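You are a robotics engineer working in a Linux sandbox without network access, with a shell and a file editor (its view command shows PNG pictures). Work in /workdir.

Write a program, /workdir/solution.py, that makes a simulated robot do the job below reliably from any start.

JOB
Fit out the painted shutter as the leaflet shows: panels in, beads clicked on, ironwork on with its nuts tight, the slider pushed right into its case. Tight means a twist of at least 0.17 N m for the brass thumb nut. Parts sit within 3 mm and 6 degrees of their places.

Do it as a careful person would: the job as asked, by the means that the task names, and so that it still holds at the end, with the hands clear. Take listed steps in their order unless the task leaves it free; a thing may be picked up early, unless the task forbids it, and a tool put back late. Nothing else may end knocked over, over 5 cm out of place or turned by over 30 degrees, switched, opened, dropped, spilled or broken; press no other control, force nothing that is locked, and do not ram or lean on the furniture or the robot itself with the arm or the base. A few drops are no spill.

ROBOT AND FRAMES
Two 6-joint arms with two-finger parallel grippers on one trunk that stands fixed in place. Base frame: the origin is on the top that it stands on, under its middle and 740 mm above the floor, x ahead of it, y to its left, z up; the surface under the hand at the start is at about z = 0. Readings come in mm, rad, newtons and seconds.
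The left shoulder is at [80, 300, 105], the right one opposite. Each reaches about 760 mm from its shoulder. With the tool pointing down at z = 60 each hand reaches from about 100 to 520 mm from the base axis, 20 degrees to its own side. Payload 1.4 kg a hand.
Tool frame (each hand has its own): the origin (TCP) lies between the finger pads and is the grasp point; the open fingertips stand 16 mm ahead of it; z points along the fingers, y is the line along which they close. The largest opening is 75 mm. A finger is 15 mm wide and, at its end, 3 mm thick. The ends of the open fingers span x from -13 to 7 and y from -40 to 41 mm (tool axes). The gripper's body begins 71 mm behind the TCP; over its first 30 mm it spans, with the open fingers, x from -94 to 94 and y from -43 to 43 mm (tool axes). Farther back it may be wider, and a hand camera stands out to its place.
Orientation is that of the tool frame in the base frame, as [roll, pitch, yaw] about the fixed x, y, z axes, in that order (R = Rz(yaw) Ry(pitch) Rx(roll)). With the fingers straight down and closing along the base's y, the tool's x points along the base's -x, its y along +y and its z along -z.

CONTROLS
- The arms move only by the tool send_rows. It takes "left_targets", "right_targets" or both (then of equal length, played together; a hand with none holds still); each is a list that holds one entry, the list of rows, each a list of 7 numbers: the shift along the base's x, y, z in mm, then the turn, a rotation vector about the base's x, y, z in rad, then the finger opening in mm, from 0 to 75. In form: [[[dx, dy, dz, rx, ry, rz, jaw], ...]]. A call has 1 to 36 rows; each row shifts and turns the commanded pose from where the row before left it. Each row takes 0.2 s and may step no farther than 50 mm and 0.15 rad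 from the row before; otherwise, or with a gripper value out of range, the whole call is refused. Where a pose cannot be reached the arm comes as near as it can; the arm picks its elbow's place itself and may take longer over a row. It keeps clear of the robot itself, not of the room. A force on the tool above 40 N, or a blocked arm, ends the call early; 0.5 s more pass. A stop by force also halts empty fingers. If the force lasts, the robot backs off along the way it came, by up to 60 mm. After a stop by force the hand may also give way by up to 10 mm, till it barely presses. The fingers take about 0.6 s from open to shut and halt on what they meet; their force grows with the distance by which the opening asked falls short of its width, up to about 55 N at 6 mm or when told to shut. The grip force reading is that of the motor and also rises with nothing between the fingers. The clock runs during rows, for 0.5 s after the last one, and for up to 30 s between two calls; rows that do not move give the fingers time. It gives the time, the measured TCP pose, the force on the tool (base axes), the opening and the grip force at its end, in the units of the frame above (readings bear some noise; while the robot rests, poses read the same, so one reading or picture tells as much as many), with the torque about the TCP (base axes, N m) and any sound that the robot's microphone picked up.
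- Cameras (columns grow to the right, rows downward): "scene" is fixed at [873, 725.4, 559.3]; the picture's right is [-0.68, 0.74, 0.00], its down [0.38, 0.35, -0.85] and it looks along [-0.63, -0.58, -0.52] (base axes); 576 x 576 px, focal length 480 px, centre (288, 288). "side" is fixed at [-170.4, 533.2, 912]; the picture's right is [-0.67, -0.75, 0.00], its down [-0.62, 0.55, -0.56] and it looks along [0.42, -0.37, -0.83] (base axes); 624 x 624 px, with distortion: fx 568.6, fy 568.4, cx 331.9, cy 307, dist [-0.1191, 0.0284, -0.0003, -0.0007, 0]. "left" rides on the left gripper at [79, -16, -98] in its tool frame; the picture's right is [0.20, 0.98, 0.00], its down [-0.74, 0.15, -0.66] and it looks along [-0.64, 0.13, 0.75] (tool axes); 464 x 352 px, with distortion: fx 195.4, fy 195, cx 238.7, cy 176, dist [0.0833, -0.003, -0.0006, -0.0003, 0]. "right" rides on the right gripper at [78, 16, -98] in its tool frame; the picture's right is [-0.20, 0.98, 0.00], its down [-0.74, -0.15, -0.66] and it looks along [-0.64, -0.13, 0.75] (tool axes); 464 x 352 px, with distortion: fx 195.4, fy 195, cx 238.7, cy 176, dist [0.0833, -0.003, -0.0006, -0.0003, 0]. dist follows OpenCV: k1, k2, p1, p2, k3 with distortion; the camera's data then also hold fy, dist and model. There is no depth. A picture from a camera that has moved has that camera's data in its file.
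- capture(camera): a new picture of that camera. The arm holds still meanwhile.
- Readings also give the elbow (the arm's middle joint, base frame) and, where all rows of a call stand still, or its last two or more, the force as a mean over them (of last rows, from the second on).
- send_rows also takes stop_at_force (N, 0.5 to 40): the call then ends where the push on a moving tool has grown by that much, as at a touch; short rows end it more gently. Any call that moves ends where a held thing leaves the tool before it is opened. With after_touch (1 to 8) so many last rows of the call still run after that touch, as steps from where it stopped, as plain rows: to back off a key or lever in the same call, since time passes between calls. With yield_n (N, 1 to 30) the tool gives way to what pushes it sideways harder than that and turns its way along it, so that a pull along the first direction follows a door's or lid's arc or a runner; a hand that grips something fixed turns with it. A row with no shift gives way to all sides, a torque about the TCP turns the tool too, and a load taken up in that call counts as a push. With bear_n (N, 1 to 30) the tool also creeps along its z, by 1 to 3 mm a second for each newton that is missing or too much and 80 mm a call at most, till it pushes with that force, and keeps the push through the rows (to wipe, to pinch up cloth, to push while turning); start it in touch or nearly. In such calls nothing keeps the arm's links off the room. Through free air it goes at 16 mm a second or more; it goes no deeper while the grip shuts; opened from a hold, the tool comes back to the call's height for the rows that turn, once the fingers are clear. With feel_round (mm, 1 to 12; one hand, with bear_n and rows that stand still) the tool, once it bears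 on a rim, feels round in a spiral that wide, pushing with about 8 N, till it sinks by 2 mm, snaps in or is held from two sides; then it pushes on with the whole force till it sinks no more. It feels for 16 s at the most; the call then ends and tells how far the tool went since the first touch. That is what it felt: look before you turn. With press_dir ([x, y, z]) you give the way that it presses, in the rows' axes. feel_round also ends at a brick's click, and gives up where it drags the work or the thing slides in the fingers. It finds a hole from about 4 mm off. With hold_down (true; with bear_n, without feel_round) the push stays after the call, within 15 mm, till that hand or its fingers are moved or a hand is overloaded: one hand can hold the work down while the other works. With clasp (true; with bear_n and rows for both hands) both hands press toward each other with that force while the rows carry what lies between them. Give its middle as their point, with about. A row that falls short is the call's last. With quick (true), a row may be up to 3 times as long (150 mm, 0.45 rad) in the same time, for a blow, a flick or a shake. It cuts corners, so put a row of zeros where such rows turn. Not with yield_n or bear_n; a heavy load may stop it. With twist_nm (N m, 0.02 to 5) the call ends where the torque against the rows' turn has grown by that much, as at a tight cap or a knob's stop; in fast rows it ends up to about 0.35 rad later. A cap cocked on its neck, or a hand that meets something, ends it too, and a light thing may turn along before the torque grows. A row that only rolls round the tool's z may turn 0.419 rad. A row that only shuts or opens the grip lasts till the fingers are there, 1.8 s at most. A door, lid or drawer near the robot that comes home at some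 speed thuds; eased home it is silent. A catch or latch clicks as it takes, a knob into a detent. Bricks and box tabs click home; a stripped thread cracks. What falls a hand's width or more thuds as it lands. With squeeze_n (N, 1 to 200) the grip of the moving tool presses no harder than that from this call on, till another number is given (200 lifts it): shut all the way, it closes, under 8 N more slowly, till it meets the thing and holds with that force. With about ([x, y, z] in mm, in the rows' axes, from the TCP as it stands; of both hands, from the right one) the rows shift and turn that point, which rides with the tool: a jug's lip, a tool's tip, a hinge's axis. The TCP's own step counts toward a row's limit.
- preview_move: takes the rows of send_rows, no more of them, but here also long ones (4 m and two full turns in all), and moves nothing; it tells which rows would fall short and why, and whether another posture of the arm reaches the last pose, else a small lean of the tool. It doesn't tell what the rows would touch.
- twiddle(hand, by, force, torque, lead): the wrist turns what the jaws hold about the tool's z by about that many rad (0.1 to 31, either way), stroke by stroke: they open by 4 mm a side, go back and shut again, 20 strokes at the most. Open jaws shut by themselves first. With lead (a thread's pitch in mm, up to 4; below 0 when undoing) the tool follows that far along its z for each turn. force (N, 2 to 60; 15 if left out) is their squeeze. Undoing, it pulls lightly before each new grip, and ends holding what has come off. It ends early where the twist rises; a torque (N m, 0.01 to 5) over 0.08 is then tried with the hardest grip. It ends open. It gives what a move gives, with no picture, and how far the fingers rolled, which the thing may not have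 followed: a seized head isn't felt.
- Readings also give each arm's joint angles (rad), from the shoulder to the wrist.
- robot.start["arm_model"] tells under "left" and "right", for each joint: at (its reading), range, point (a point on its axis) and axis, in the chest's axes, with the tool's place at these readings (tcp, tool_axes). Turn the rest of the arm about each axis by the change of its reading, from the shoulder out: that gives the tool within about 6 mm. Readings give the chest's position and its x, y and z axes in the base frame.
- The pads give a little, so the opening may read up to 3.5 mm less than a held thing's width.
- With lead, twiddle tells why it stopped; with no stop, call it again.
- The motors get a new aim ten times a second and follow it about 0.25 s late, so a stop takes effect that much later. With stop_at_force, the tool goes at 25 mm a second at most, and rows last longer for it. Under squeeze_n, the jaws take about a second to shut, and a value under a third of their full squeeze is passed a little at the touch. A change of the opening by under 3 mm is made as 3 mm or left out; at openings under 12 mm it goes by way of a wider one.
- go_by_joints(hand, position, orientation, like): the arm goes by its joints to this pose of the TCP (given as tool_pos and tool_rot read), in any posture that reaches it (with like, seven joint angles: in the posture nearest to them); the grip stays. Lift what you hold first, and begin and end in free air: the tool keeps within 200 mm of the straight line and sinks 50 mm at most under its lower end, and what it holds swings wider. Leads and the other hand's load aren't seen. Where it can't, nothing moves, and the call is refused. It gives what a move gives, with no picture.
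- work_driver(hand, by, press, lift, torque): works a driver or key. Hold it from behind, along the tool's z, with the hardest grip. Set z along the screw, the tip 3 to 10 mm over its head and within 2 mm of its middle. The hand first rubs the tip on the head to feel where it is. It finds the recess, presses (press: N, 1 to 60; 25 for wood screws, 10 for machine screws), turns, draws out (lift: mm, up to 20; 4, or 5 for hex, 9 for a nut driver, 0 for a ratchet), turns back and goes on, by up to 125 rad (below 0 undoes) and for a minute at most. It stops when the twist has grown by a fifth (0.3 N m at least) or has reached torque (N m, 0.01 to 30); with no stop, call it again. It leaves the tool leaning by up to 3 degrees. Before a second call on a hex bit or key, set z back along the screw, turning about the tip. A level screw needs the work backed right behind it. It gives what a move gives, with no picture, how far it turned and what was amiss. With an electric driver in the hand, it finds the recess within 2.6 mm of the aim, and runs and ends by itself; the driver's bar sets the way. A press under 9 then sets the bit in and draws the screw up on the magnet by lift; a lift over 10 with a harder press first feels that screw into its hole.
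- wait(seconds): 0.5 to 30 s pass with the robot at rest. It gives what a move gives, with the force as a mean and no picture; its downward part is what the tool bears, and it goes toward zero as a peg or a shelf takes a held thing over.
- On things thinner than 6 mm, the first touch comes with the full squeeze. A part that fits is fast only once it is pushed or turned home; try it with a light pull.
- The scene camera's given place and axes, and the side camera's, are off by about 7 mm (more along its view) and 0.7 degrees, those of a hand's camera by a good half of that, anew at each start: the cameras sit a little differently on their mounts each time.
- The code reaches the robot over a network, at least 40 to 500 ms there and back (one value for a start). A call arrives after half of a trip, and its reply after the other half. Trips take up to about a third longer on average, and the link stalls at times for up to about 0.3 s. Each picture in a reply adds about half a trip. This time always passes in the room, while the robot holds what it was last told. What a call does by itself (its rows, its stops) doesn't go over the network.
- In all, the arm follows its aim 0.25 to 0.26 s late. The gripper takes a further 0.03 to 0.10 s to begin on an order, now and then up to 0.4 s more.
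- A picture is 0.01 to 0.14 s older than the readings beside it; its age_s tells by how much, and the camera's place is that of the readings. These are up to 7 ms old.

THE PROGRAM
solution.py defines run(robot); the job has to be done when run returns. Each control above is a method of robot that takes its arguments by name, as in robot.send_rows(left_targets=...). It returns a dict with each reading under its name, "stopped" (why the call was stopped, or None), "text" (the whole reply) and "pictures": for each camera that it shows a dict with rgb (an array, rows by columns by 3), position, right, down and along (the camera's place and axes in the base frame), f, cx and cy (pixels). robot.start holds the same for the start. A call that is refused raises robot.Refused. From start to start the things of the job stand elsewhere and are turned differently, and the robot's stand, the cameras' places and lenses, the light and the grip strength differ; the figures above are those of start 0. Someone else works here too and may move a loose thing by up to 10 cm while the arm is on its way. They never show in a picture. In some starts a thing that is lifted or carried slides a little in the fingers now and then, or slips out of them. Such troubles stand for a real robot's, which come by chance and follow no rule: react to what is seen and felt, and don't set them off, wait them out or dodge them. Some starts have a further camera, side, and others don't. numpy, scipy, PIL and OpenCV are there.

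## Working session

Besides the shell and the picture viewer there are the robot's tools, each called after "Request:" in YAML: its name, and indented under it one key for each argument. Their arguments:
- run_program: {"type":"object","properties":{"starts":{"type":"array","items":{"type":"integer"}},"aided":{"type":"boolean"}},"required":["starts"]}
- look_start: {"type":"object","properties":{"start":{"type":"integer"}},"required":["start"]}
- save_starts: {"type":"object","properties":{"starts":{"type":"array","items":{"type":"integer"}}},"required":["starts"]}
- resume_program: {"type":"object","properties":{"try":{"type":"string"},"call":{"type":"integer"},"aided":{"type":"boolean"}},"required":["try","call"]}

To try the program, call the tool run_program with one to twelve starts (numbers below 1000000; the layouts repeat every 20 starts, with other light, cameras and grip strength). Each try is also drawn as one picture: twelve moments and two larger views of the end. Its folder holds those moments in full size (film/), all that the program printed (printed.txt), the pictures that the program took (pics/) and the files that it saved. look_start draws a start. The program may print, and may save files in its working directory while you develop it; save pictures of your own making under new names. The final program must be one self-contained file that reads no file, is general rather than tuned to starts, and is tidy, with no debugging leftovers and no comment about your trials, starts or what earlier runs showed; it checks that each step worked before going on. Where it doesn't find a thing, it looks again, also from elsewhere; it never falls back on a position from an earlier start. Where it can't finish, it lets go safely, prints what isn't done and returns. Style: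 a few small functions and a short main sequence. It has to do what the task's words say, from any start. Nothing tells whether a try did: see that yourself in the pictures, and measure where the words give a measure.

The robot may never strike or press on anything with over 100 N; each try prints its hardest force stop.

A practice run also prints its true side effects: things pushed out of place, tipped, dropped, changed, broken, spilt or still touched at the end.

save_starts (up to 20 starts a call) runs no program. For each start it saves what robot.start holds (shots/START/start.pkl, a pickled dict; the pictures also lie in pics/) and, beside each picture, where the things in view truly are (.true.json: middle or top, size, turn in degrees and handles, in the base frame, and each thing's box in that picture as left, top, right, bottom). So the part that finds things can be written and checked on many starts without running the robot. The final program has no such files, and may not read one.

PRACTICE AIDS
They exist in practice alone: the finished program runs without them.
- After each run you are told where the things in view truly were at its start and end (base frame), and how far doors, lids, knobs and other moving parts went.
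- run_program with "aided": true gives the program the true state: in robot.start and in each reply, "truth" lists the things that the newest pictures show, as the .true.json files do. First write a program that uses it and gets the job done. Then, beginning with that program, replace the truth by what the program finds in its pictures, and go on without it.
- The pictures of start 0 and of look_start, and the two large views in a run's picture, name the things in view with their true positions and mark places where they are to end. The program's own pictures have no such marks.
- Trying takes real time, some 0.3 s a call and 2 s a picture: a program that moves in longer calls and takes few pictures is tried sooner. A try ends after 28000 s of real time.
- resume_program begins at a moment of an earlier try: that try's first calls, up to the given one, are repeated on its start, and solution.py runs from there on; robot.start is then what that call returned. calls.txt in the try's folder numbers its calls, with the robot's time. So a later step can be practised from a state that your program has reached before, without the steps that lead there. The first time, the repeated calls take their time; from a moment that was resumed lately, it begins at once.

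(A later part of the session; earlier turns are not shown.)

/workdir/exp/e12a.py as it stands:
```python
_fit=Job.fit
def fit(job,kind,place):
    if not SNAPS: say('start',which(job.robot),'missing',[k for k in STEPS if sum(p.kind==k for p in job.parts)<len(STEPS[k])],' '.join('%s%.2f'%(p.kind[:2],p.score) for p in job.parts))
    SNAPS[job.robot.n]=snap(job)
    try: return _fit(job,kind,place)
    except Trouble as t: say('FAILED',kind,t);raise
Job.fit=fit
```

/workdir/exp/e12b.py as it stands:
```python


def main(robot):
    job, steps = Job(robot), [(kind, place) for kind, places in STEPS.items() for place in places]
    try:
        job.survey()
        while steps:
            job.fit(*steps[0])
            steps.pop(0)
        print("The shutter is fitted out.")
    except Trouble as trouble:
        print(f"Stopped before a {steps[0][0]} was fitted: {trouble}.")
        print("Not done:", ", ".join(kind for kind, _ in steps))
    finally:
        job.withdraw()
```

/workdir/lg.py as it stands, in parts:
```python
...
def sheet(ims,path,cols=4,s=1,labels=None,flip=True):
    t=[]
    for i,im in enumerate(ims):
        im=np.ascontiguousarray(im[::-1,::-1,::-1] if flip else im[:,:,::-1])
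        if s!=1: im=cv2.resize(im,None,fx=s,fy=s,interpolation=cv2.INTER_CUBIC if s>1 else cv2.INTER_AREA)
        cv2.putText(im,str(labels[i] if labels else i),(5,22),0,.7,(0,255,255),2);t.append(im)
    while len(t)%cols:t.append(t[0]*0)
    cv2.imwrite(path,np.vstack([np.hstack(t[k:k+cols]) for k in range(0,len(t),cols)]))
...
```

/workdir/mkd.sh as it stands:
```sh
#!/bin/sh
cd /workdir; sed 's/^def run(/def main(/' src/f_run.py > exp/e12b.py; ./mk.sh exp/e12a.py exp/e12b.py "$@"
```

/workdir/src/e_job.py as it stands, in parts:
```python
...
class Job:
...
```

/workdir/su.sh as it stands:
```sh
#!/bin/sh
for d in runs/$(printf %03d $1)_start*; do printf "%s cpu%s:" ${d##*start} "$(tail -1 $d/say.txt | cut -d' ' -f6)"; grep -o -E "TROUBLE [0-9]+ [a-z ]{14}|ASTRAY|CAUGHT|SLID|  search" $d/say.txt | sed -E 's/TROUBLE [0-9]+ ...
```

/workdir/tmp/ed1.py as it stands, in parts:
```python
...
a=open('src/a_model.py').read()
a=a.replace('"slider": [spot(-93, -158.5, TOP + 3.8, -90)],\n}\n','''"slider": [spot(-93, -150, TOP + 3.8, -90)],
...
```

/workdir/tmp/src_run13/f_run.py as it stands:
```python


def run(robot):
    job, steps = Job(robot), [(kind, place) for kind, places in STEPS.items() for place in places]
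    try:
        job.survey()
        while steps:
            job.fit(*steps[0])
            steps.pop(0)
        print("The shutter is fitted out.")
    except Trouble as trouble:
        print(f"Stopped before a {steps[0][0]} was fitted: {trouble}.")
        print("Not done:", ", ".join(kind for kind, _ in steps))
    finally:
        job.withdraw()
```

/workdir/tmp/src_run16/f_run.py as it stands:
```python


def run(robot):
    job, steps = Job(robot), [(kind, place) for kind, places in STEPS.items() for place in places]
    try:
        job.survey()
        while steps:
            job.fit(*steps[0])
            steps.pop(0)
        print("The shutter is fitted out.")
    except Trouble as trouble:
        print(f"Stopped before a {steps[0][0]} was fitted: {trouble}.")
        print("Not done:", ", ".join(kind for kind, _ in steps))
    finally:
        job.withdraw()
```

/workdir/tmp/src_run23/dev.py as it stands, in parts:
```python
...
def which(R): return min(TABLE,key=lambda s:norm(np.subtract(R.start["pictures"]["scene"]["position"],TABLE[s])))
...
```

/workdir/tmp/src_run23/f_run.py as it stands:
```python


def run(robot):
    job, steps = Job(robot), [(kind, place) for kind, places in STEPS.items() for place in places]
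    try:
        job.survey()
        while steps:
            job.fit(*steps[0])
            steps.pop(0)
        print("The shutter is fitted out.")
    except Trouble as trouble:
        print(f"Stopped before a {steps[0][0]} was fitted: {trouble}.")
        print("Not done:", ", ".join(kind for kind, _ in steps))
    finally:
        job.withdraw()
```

View /workdir/runs/024_start119/film.png

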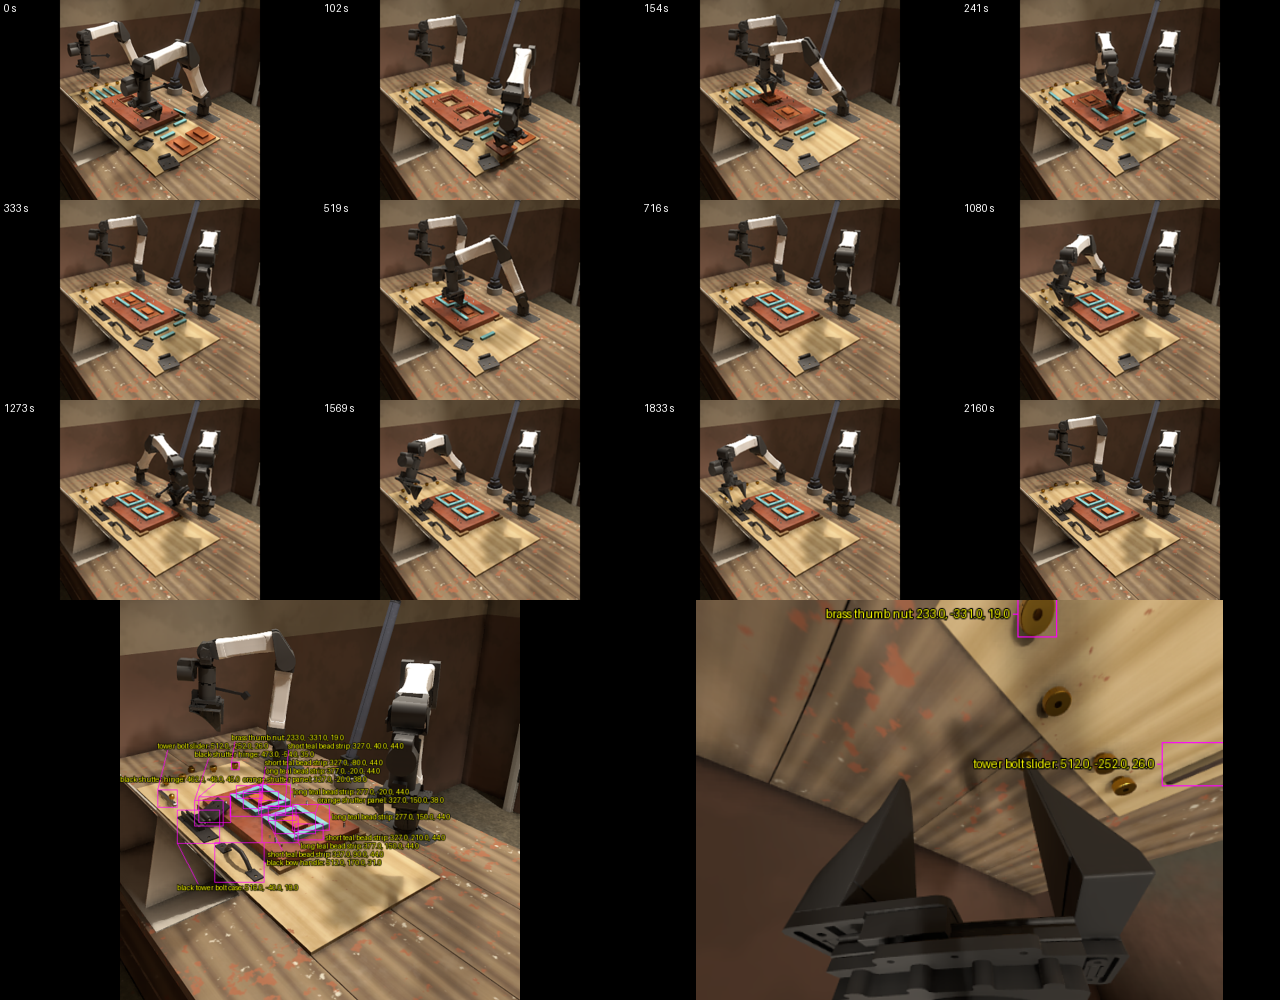

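```bash
cd /workdir && python - <<'E'
import glob,cv2,json,numpy as np,lg
ns=(927,936,941,955,957,960,1355,1367,1398)
f=[glob.glob('runs/024_start119/pics/%d_*.png'%n)[0] for n in ns]
g=sorted(glob.glob('runs/024_start119/pics/*_[lr]*.png'),key=lambda x:int(x.split('/')[-1].split('_')[0]))
f+=g[151:154]
lg.sheet([(255*(cv2.imread(x)[:,:,::-1]/255)**.7).astype(np.uint8) for x in f],'v/a.png',4,.85,[x.split('/')[-1][:5] for x in f])
E
```

```text
(no output)
```

View /workdir/v/a.png

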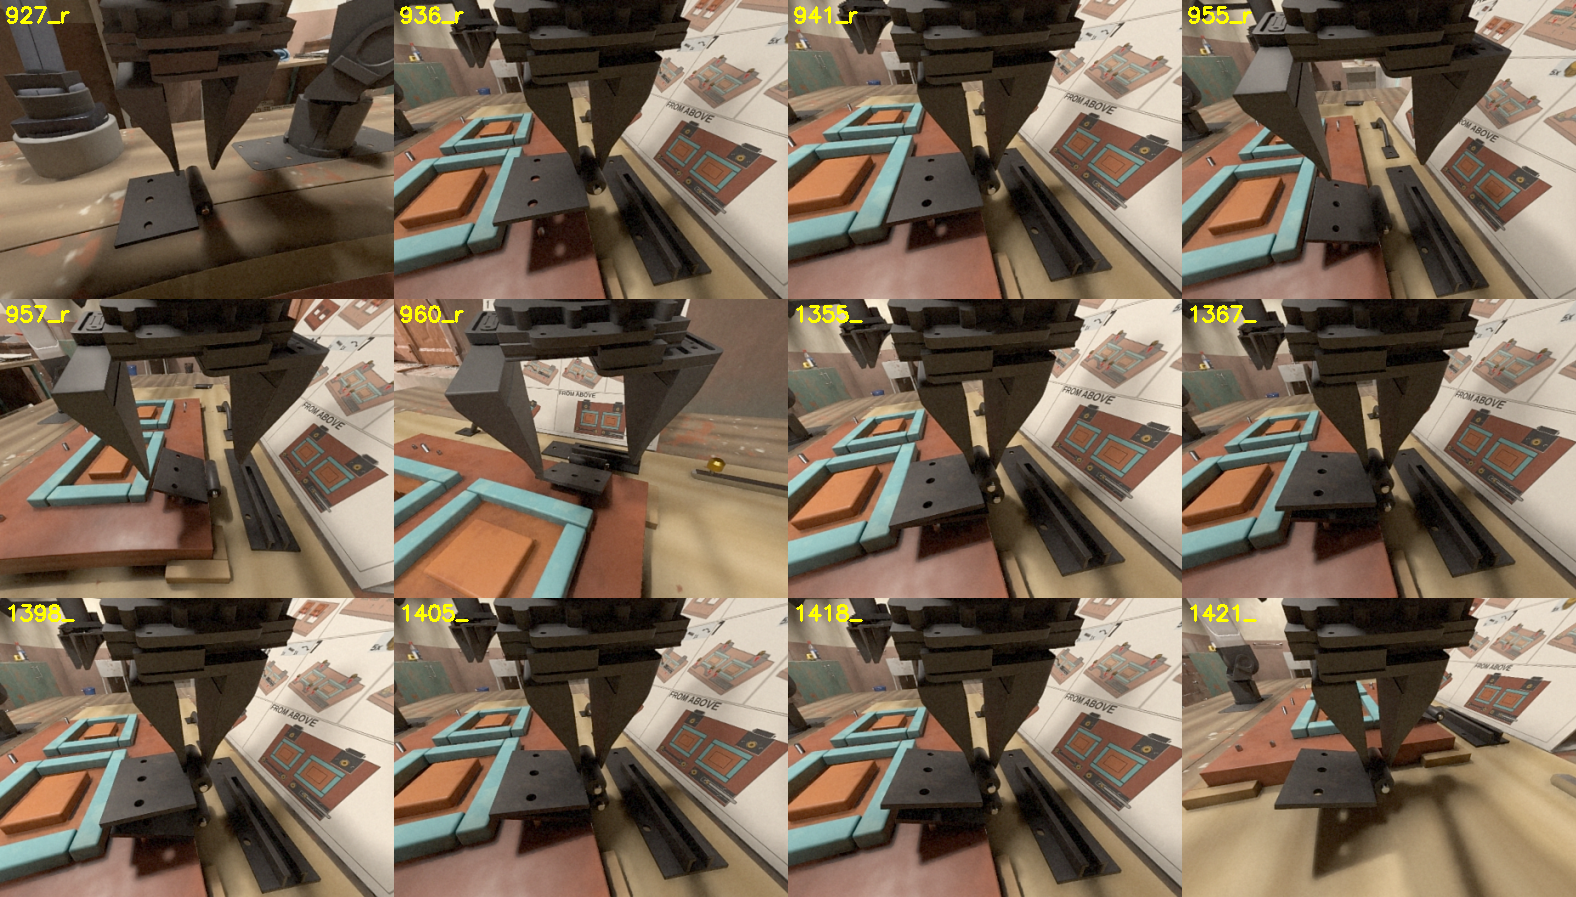

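```bash
cd /workdir && cp -r src tmp/src_run24; cat > exp/e15.py <<'E'
_fit2=Job.fit
def fit2(job,kind,place):
    global WALL
    w=which(job.robot)
    if w==7: WALL=900
    if w==19: WALL=2000
    if (w,kind) in ((7,'short bead'),(19,'case')): raise Overtime
    return _fit2(job,kind,place)
Job.fit=fit2
WALL=2800
E
./mkd.sh exp/e15.py
```

```text
(no output)
```

Request:
run_program:
  starts: [107,119,103,117]
  aided: true

```text
start 107: the program ran to its end; ended at 936 s after 530 calls; force stops 0; side effects: none; picture: runs/025_start107/film.png
truly, at the start (base frame, mm): orange shutter panel middle [208.0, 423.0, 20.0], turned 74.0 degrees; orange shutter panel middle [366.0, 539.0, 11.0], turned 154.0 degrees; black shutter hinge middle [492.0, 421.0, 17.0], turned 175.0 degrees; black shutter hinge middle [482.0, 302.0, 17.0], turned -90.0 degrees; black bow handle middle [512.0, 120.0, 31.0], turned -90.0 degrees; black tower bolt case middle [512.0, -89.0, 18.0], turned -90.0 degrees; tower bolt slider middle [512.0, -302.0, 26.0], turned -90.0 degrees; long teal bead strip middle [302.0, -290.0, 16.0], turned -90.0 degrees; long teal bead strip middle [350.0, -290.0, 16.0], turned -90.0 degrees; long teal bead strip middle [398.0, -290.0, 16.0], turned -90.0 degrees; long teal bead strip middle [446.0, -290.0, 16.0], turned -90.0 degrees; short teal bead strip middle [239.0, 305.0, 16.0], turned -90.0 degrees; short teal bead strip middle [239.0, 258.0, 16.0], turned -90.0 degrees; short teal bead strip middle [361.0, 305.0, 16.0], turned -90.0 degrees; short teal bead strip middle [361.0, 367.0, 16.0], turned -100.0 degrees; brass thumb nut middle [253.0, -367.0, 19.0], turned 82.0 degrees
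truly, at the end (base frame, mm): orange shutter panel middle [327.0, 100.0, 38.0], turned -90.0 degrees; orange shutter panel middle [327.0, -70.0, 38.0], turned 90.0 degrees; black shutter hinge middle [430.0, 140.0, 45.0], turned -90.0 degrees; black shutter hinge middle [431.0, -110.0, 45.0], turned -90.0 degrees; black bow handle middle [512.0, 120.0, 31.0], turned -90.0 degrees; black tower bolt case middle [512.0, -89.0, 18.0], turned -90.0 degrees; tower bolt slider middle [512.0, -303.0, 26.0], turned -90.0 degrees; long teal bead strip middle [277.0, 100.0, 44.0], turned -90.0 degrees; long teal bead strip middle [377.0, -70.0, 44.0], turned -90.0 degrees; long teal bead strip middle [377.0, 100.0, 44.0], turned -90.0 degrees; long teal bead strip middle [277.0, -70.0, 44.0], turned -90.0 degrees; short teal bead strip middle [327.0, 40.0, 44.0], turned -91.0 degrees; short teal bead strip middle [327.0, -130.0, 44.0], turned 90.0 degrees; short teal bead strip middle [327.0, -10.0, 44.0], turned -90.0 degrees; short teal bead strip middle [327.0, 160.0, 44.0], turned -91.0 degrees; brass thumb nut middle [253.0, -367.0, 19.0], turned 82.0 degrees
OVERTIME

start 119: the program ran to its end; ended at 1686 s after 2220 calls; force stops 0; side effects: sh nut1 is still touched; picture: runs/025_start119/film.png
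truly, at the start (base frame, mm): orange shutter panel middle [239.0, 447.0, 20.0], turned -90.0 degrees; orange shutter panel middle [361.0, 447.0, 20.0], turned -90.0 degrees; black shutter hinge middle [472.0, 486.0, 17.0], turned 167.0 degrees; black shutter hinge middle [476.0, 332.0, 17.0], turned 112.0 degrees; black bow handle middle [512.0, 170.0, 31.0], turned -90.0 degrees; black tower bolt case middle [512.0, -39.0, 18.0], turned -90.0 degrees; tower bolt slider middle [512.0, -252.0, 26.0], turned -90.0 degrees; long teal bead strip middle [302.0, -240.0, 16.0], turned -90.0 degrees; long teal bead strip middle [350.0, -240.0, 16.0], turned -90.0 degrees; long teal bead strip middle [398.0, -240.0, 16.0], turned -90.0 degrees; long teal bead strip middle [446.0, -240.0, 16.0], turned -90.0 degrees; short teal bead strip middle [160.0, 220.0, 9.0], turned 7.0 degrees; short teal bead strip middle [239.0, 308.0, 16.0], turned -90.0 degrees; short teal bead strip middle [361.0, 355.0, 16.0], turned -90.0 degrees; short teal bead strip middle [361.0, 308.0, 16.0], turned -90.0 degrees; brass thumb nut middle [233.0, -331.0, 19.0], turned 96.0 degrees
truly, at the end (base frame, mm): orange shutter panel middle [326.0, -20.0, 38.0], turned 90.0 degrees; orange shutter panel middle [327.0, 150.0, 38.0], turned 90.0 degrees; black shutter hinge middle [431.0, 191.0, 45.0], turned -90.0 degrees; black shutter hinge middle [430.0, -59.0, 45.0], turned -91.0 degrees; black bow handle middle [235.0, 159.0, 59.0], turned 90.0 degrees; black tower bolt case middle [234.0, -49.0, 46.0], turned -90.0 degrees; tower bolt slider middle [512.0, -252.0, 26.0], turned -90.0 degrees; long teal bead strip middle [277.0, 150.0, 44.0], turned -90.0 degrees; long teal bead strip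 middle [377.0, -20.0, 44.0], turned -90.0 degrees; long teal bead strip middle [377.0, 150.0, 44.0], turned -90.0 degrees; long teal bead strip middle [277.0, -20.0, 44.0], turned -90.0 degrees; short teal bead strip middle [327.0, -80.0, 44.0], turned -90.0 degrees; short teal bead strip middle [327.0, 90.0, 44.0], turned -91.0 degrees; short teal bead strip middle [327.0, 210.0, 44.0], turned -90.0 degrees; short teal bead strip middle [327.0, 40.0, 44.0], turned -90.0 degrees; brass thumb nut middle [234.0, 240.0, 51.0], turned 136.0 degrees
OVERTIME

start 103: the program ran to its end; ended at 2188 s after 1991 calls; force stops 5, the hardest at 57 N; side effects: none; picture: runs/025_start103/film.png
truly, at the start (base frame, mm): orange shutter panel middle [241.0, 449.0, 20.0], turned -7.0 degrees; orange shutter panel middle [361.0, 497.0, 20.0], turned -90.0 degrees; black shutter hinge middle [522.0, 512.0, 17.0], turned 76.0 degrees; black shutter hinge middle [482.0, 402.0, 17.0], turned -90.0 degrees; black bow handle middle [512.0, 220.0, 31.0], turned -90.0 degrees; black tower bolt case middle [506.0, -73.0, 18.0], turned -85.0 degrees; tower bolt slider middle [510.0, -262.0, 26.0], turned -87.0 degrees; long teal bead strip middle [302.0, -190.0, 16.0], turned -90.0 degrees; long teal bead strip middle [350.0, -190.0, 16.0], turned -90.0 degrees; long teal bead strip middle [398.0, -190.0, 16.0], turned -90.0 degrees; long teal bead strip middle [446.0, -190.0, 16.0], turned -90.0 degrees; short teal bead strip middle [156.0, 298.0, 12.0], turned -29.0 degrees; short teal bead strip middle [239.0, 358.0, 16.0], turned -90.0 degrees; short teal bead strip middle [437.0, 560.0, 16.0], turned 14.0 degrees; short teal bead strip middle [361.0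, 358.0, 16.0], turned -90.0 degrees; brass thumb nut middle [219.0, -271.0, 19.0], turned -87.0 degrees
truly, at the end (base frame, mm): orange shutter panel middle [327.0, 199.0, 38.0], turned -90.0 degrees; orange shutter panel middle [326.0, 29.0, 38.0], turned 90.0 degrees; black shutter hinge middle [430.0, 239.0, 45.0], turned -90.0 degrees; black shutter hinge middle [430.0, -11.0, 45.0], turned -90.0 degrees; black bow handle middle [512.0, 220.0, 31.0], turned -90.0 degrees; black tower bolt case middle [506.0, -73.0, 18.0], turned -85.0 degrees; tower bolt slider middle [510.0, -263.0, 26.0], turned -87.0 degrees; long teal bead strip middle [277.0, 200.0, 44.0], turned -90.0 degrees; long teal bead strip middle [377.0, 30.0, 44.0], turned -90.0 degrees; long teal bead strip middle [377.0, 200.0, 44.0], turned -90.0 degrees; long teal bead strip middle [277.0, 30.0, 44.0], turned -90.0 degrees; short teal bead strip middle [327.0, 260.0, 44.0], turned 89.0 degrees; short teal bead strip middle [327.0, 90.0, 44.0], turned -91.0 degrees; short teal bead strip middle [327.0, 140.0, 44.0], turned 89.0 degrees; short teal bead strip middle [327.0, -30.0, 44.0], turned -90.0 degrees; brass thumb nut middle [219.0, -271.0, 19.0], turned -87.0 degrees
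OVERTIME

start 117: the program ran to its end; ended at 658 s after 461 calls; force stops 0; side effects: none; picture: runs/025_start117/film.png
truly, at the start (base frame, mm): orange shutter panel middle [221.0, 202.0, 20.0], turned -170.0 degrees; orange shutter panel middle [370.0, 241.0, 17.0], turned -113.0 degrees; black shutter hinge middle [511.0, 201.0, 17.0], turned 68.0 degrees; black shutter hinge middle [481.0, 85.0, 17.0], turned 68.0 degrees; black bow handle middle [512.0, -130.0, 31.0], turned -90.0 degrees; black tower bolt case middle [512.0, -339.0, 18.0], turned -90.0 degrees; tower bolt slider middle [512.0, -552.0, 26.0], turned -90.0 degrees; long teal bead strip middle [302.0, -540.0, 16.0], turned -90.0 degrees; long teal bead strip middle [350.0, -540.0, 16.0], turned -90.0 degrees; long teal bead strip middle [398.0, -540.0, 16.0], turned -90.0 degrees; long teal bead strip middle [446.0, -540.0, 16.0], turned -90.0 degrees; short teal bead strip middle [140.0, -69.0, 12.0], turned -81.0 degrees; short teal bead strip middle [207.0, 7.0, 16.0], turned -100.0 degrees; short teal bead strip middle [361.0, 55.0, 16.0], turned -90.0 degrees; short teal bead strip middle [361.0, 8.0, 16.0], turned -90.0 degrees; brass thumb nut middle [238.0, -663.0, 19.0], turned -151.0 degrees
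truly, at the end (base frame, mm): orange shutter panel middle [327.0, -150.0, 38.0], turned 90.0 degrees; orange shutter panel middle [327.0, -320.0, 38.0], turned -90.0 degrees; black shutter hinge middle [430.0, -111.0, 45.0], turned -90.0 degrees; black shutter hinge middle [431.0, -360.0, 45.0], turned -90.0 degrees; black bow handle middle [512.0, -130.0, 31.0], turned -90.0 degrees; black tower bolt case middle [512.0, -339.0, 18.0], turned -90.0 degrees; tower bolt slider middle [512.0, -553.0, 26.0], turned -90.0 degrees; long teal bead strip middle [277.0, -150.0, 44.0], turned 90.0 degrees; long teal bead strip middle [377.0, -320.0, 44.0], turned -90.0 degrees; long teal bead strip middle [377.0, -150.0, 44.0], turned -90.0 degrees; long teal bead strip middle [277.0, -320.0, 44.0], turned -90.0 degrees; short teal bead strip middle [327.0, -380.0, 44.0], turned -90.0 degrees; short teal bead strip middle [327.0, -210.0, 44.0], turned 91.0 degrees; short teal bead strip middle [327.0, -90.0, 44.0], turned -90.0 degrees; short teal bead strip middle [327.0, -260.0, 44.0], turned -90.0 degrees; brass thumb nut middle [238.0, -663.0, 19.0], turned -150.0 degrees
OVERTIME
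```

```bash
cd /workdir; ./su.sh 25; tail -32 runs/025_start107/say.txt | sed -e 's/-0\.0\b/0/g; s/\b0\.0\b/0/g; s/  */ /g' | cut -c1-150
```

```text
103 cpu679: 1 search; 2 SLID; 6 it lies otherw; 25 the hand does ;
107 cpu245: 1 SLID; 3 it lies otherw;
117 cpu123: 1 SLID;
119 cpu206: 3 SLID; 1 it does not go; 1 it slipped out;
 confirm 390 0.00 (-1.3 0.8 0 0 0 1.5) 0.00
 TROUBLE 390 it lies otherwise than it seemed F[ 0.2 -0.1 0.1] w74.9 
 locate 0.84 399 hinge 3 0.84 0.25 0.20 0.84 (-216.0 80.6 0.3 0.7 -0.3 -0.2)
hinge 400 right tilt 10 cost 0.4 (-216.0 80.6 0.3 0.7 -0.3 -0.2) -> (103.1 -125.0 36.7 0 0 -90.0)
 mistrust 0.50 0.40 0.45 [ 5.5 -0.3 -2.2]
 confirm 402 0.01 (-2.5 0.8 0 0 0 -2.1) 0.00
 TROUBLE 402 it lies otherwise than it seemed F[ 0.6 -2.7 -2.5] w74.9 
 locate 0.86 412 hinge 3 0.86 0.20 0.22 0.86 (-216.0 80.7 0.3 0.8 -0.2 -0.3)
hinge 413 right tilt -20 cost 0.4 (-216.0 80.7 0.3 0.8 -0.2 -0.3) -> (103.1 -125.0 36.7 0 0 -90.0)
 mistrust 0.21 0.17 0.33 [-0.5 0. 0.3]
 confirm 415 0.41 (-4.5 1.1 0 0 0 -0.5) 0.00
 confirm 417 0.77 (0.5 -2.6 0 0 0 0.6) 0.00
 at grip (-0.7 0 -0.6 -0.1 0.1 -0.3) width 15.2 (-0.4 -0.5 -0.4 0.1 0.2 -0.3)
 mistrust 0.49 0.65 0.62 [-1.8 5.4 0.5]
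 track 0.65 0.67 (2.4 0.3 0.1 0.1 0.6 0.5)
 track 0.60 0.65 (2.9 0.3 0.6 -0.7 -0.4 -0.3)
 track 0.52 0.60 (3.0 0.3 0.2 0.3 -0.3 0.4)
 hover 434 (0.4 -0.8 14.5 0.1 0 0.2)
 in? 437 (-2.3 -1.5 0 -0.2 1.0 0.1) F[ 0.2 -4.5 9.7] w15.2 
 result 443 0.65 1.00 (-0.4 -0.1 0.2 -0.1 0 -0.1)
hinge 444 left tilt 5 cost 0 (165.0 406.0 9.0 0 0.1 175.2) -> (103.1 125.0 36.7 0 0 -90.0)
 confirm 446 0.79 (0 0 -0.1 0 0 0.1) 0.00
 confirm 448 0.76 (-0.2 -0.4 -0.2 0 0 0) 0.00
 at grip (0.3 0.1 -0.1 0.1 -0.2 0.1) width 14.8 (-0.2 -0.1 0.1 0.1 0 0.2)
 track 0.73 0.73 (-1.0 -0.3 0.3 0.1 -0.2 0.4)
 track 0.66 0.66 (-0.9 -0.3 0.3 0.2 -0.2 0.4)
 track 0.61 0.61 (-0.7 -0.4 -0.1 -0.9 0.5 0.1)
 hover 467 (0 0.5 15.4 0.1 0.1 -0.1)
 in? 470 (-0.2 -1.7 -2.7 -0.1 0.1 -0.1) F[-0.1 1.2 8.4] w14.8 
 result 477 0.71 1.00 (-0.9 -0.7 0.1 0 0.1 0.3)
OVERTIME
calls 479 previews 51 cpu 245 waited 1008 wall 1356 sim 936.3 MB 169
```

```bash
cd /workdir && ls && wc -l src/*.py && cat mkd.sh fin.py
```

```text
ba.py
cal.py
cl.py
col.py
dr.sh
ed.py
exp
fin.py
fing.pkl
fing.py
geo.py
jt.py
kin0.py
lay.py
lg.py
link2log.py
mk.sh
mk14.sh
mkd.sh
mock.py
ns.py
off.py
ortho.py
pics
q.py
replay.py
rp.py
runs
shots
solution.py
src
st.py
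start0
su.sh
sy.sh
t1.py
t10.py
t11.py
t12.py
t13.py
t14.py
t15.py
t16.py
t17.py
t18.py
t19.py
t2.py
t20.py
t21.py
t22.py
t23.py
t24.py
t3.py
t30.py
t31.py
t32.py
t33.py
t34.py
t35.py
t35b.py
t36.py
t37.py
t38.py
t39.py
t4.py
t40.py
t41.py
t42.py
t43.py
t44.py
t45.py
t46.py
t47.py
t48.py
t49.py
t5.py
t50.py
t51.py
t52.py
t53.py
t54.py
t6.py
t7.py
t8.py
t9.py
tmp
v
vw.py
wl.sh
   267 src/a_model.py
   437 src/b_vision.py
   309 src/c_arm.py
   234 src/d_plan.py
    73 src/dev.py
   512 src/e_job.py
    15 src/f_run.py
    92 src/vis0.py
  1939 total
#!/bin/sh
cd /workdir; sed 's/^def run(/def main(/' src/f_run.py > exp/e12b.py; ./mk.sh exp/e12a.py exp/e12b.py "$@"
"""Builds the final solution: python fin.py [OUT]"""
import ast,sys,re
src=''.join(open(f'/workdir/src/{n}.py').read() for n in ('a_model','b_vision','c_arm','d_plan','e_job','f_run'))
DEV=('say','note_held','note_part','after_tight')
def dev(n):
    if isinstance(n,ast.Expr) and isinstance(n.value,ast.Call) and getattr(n.value.func,'id','') in DEV: return True
    return isinstance(n,ast.If) and not n.orelse and all(dev(b) for b in n.body)
drop=set()
for n in ast.walk(ast.parse(src)):
    if isinstance(n,ast.stmt) and dev(n): drop|=set(range(n.lineno,n.end_lineno+1))
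s='\n'.join(l for i,l in enumerate(src.split('\n'),1) if i not in drop)
s=s.replace('cost, move = plan(','_, move = plan(')
s=re.sub(r'\n{4,}','\n\n\n',s).rstrip()+'\n'
assert not re.search(r'\b(say|mm|brief)\(|robot\.n\b',s)
open(sys.argv[1] if len(sys.argv)>1 else '/workdir/solution.py','w').write(s)
print(len(s.split('\n')),'lines, longest',max(map(len,s.split('\n'))))
```

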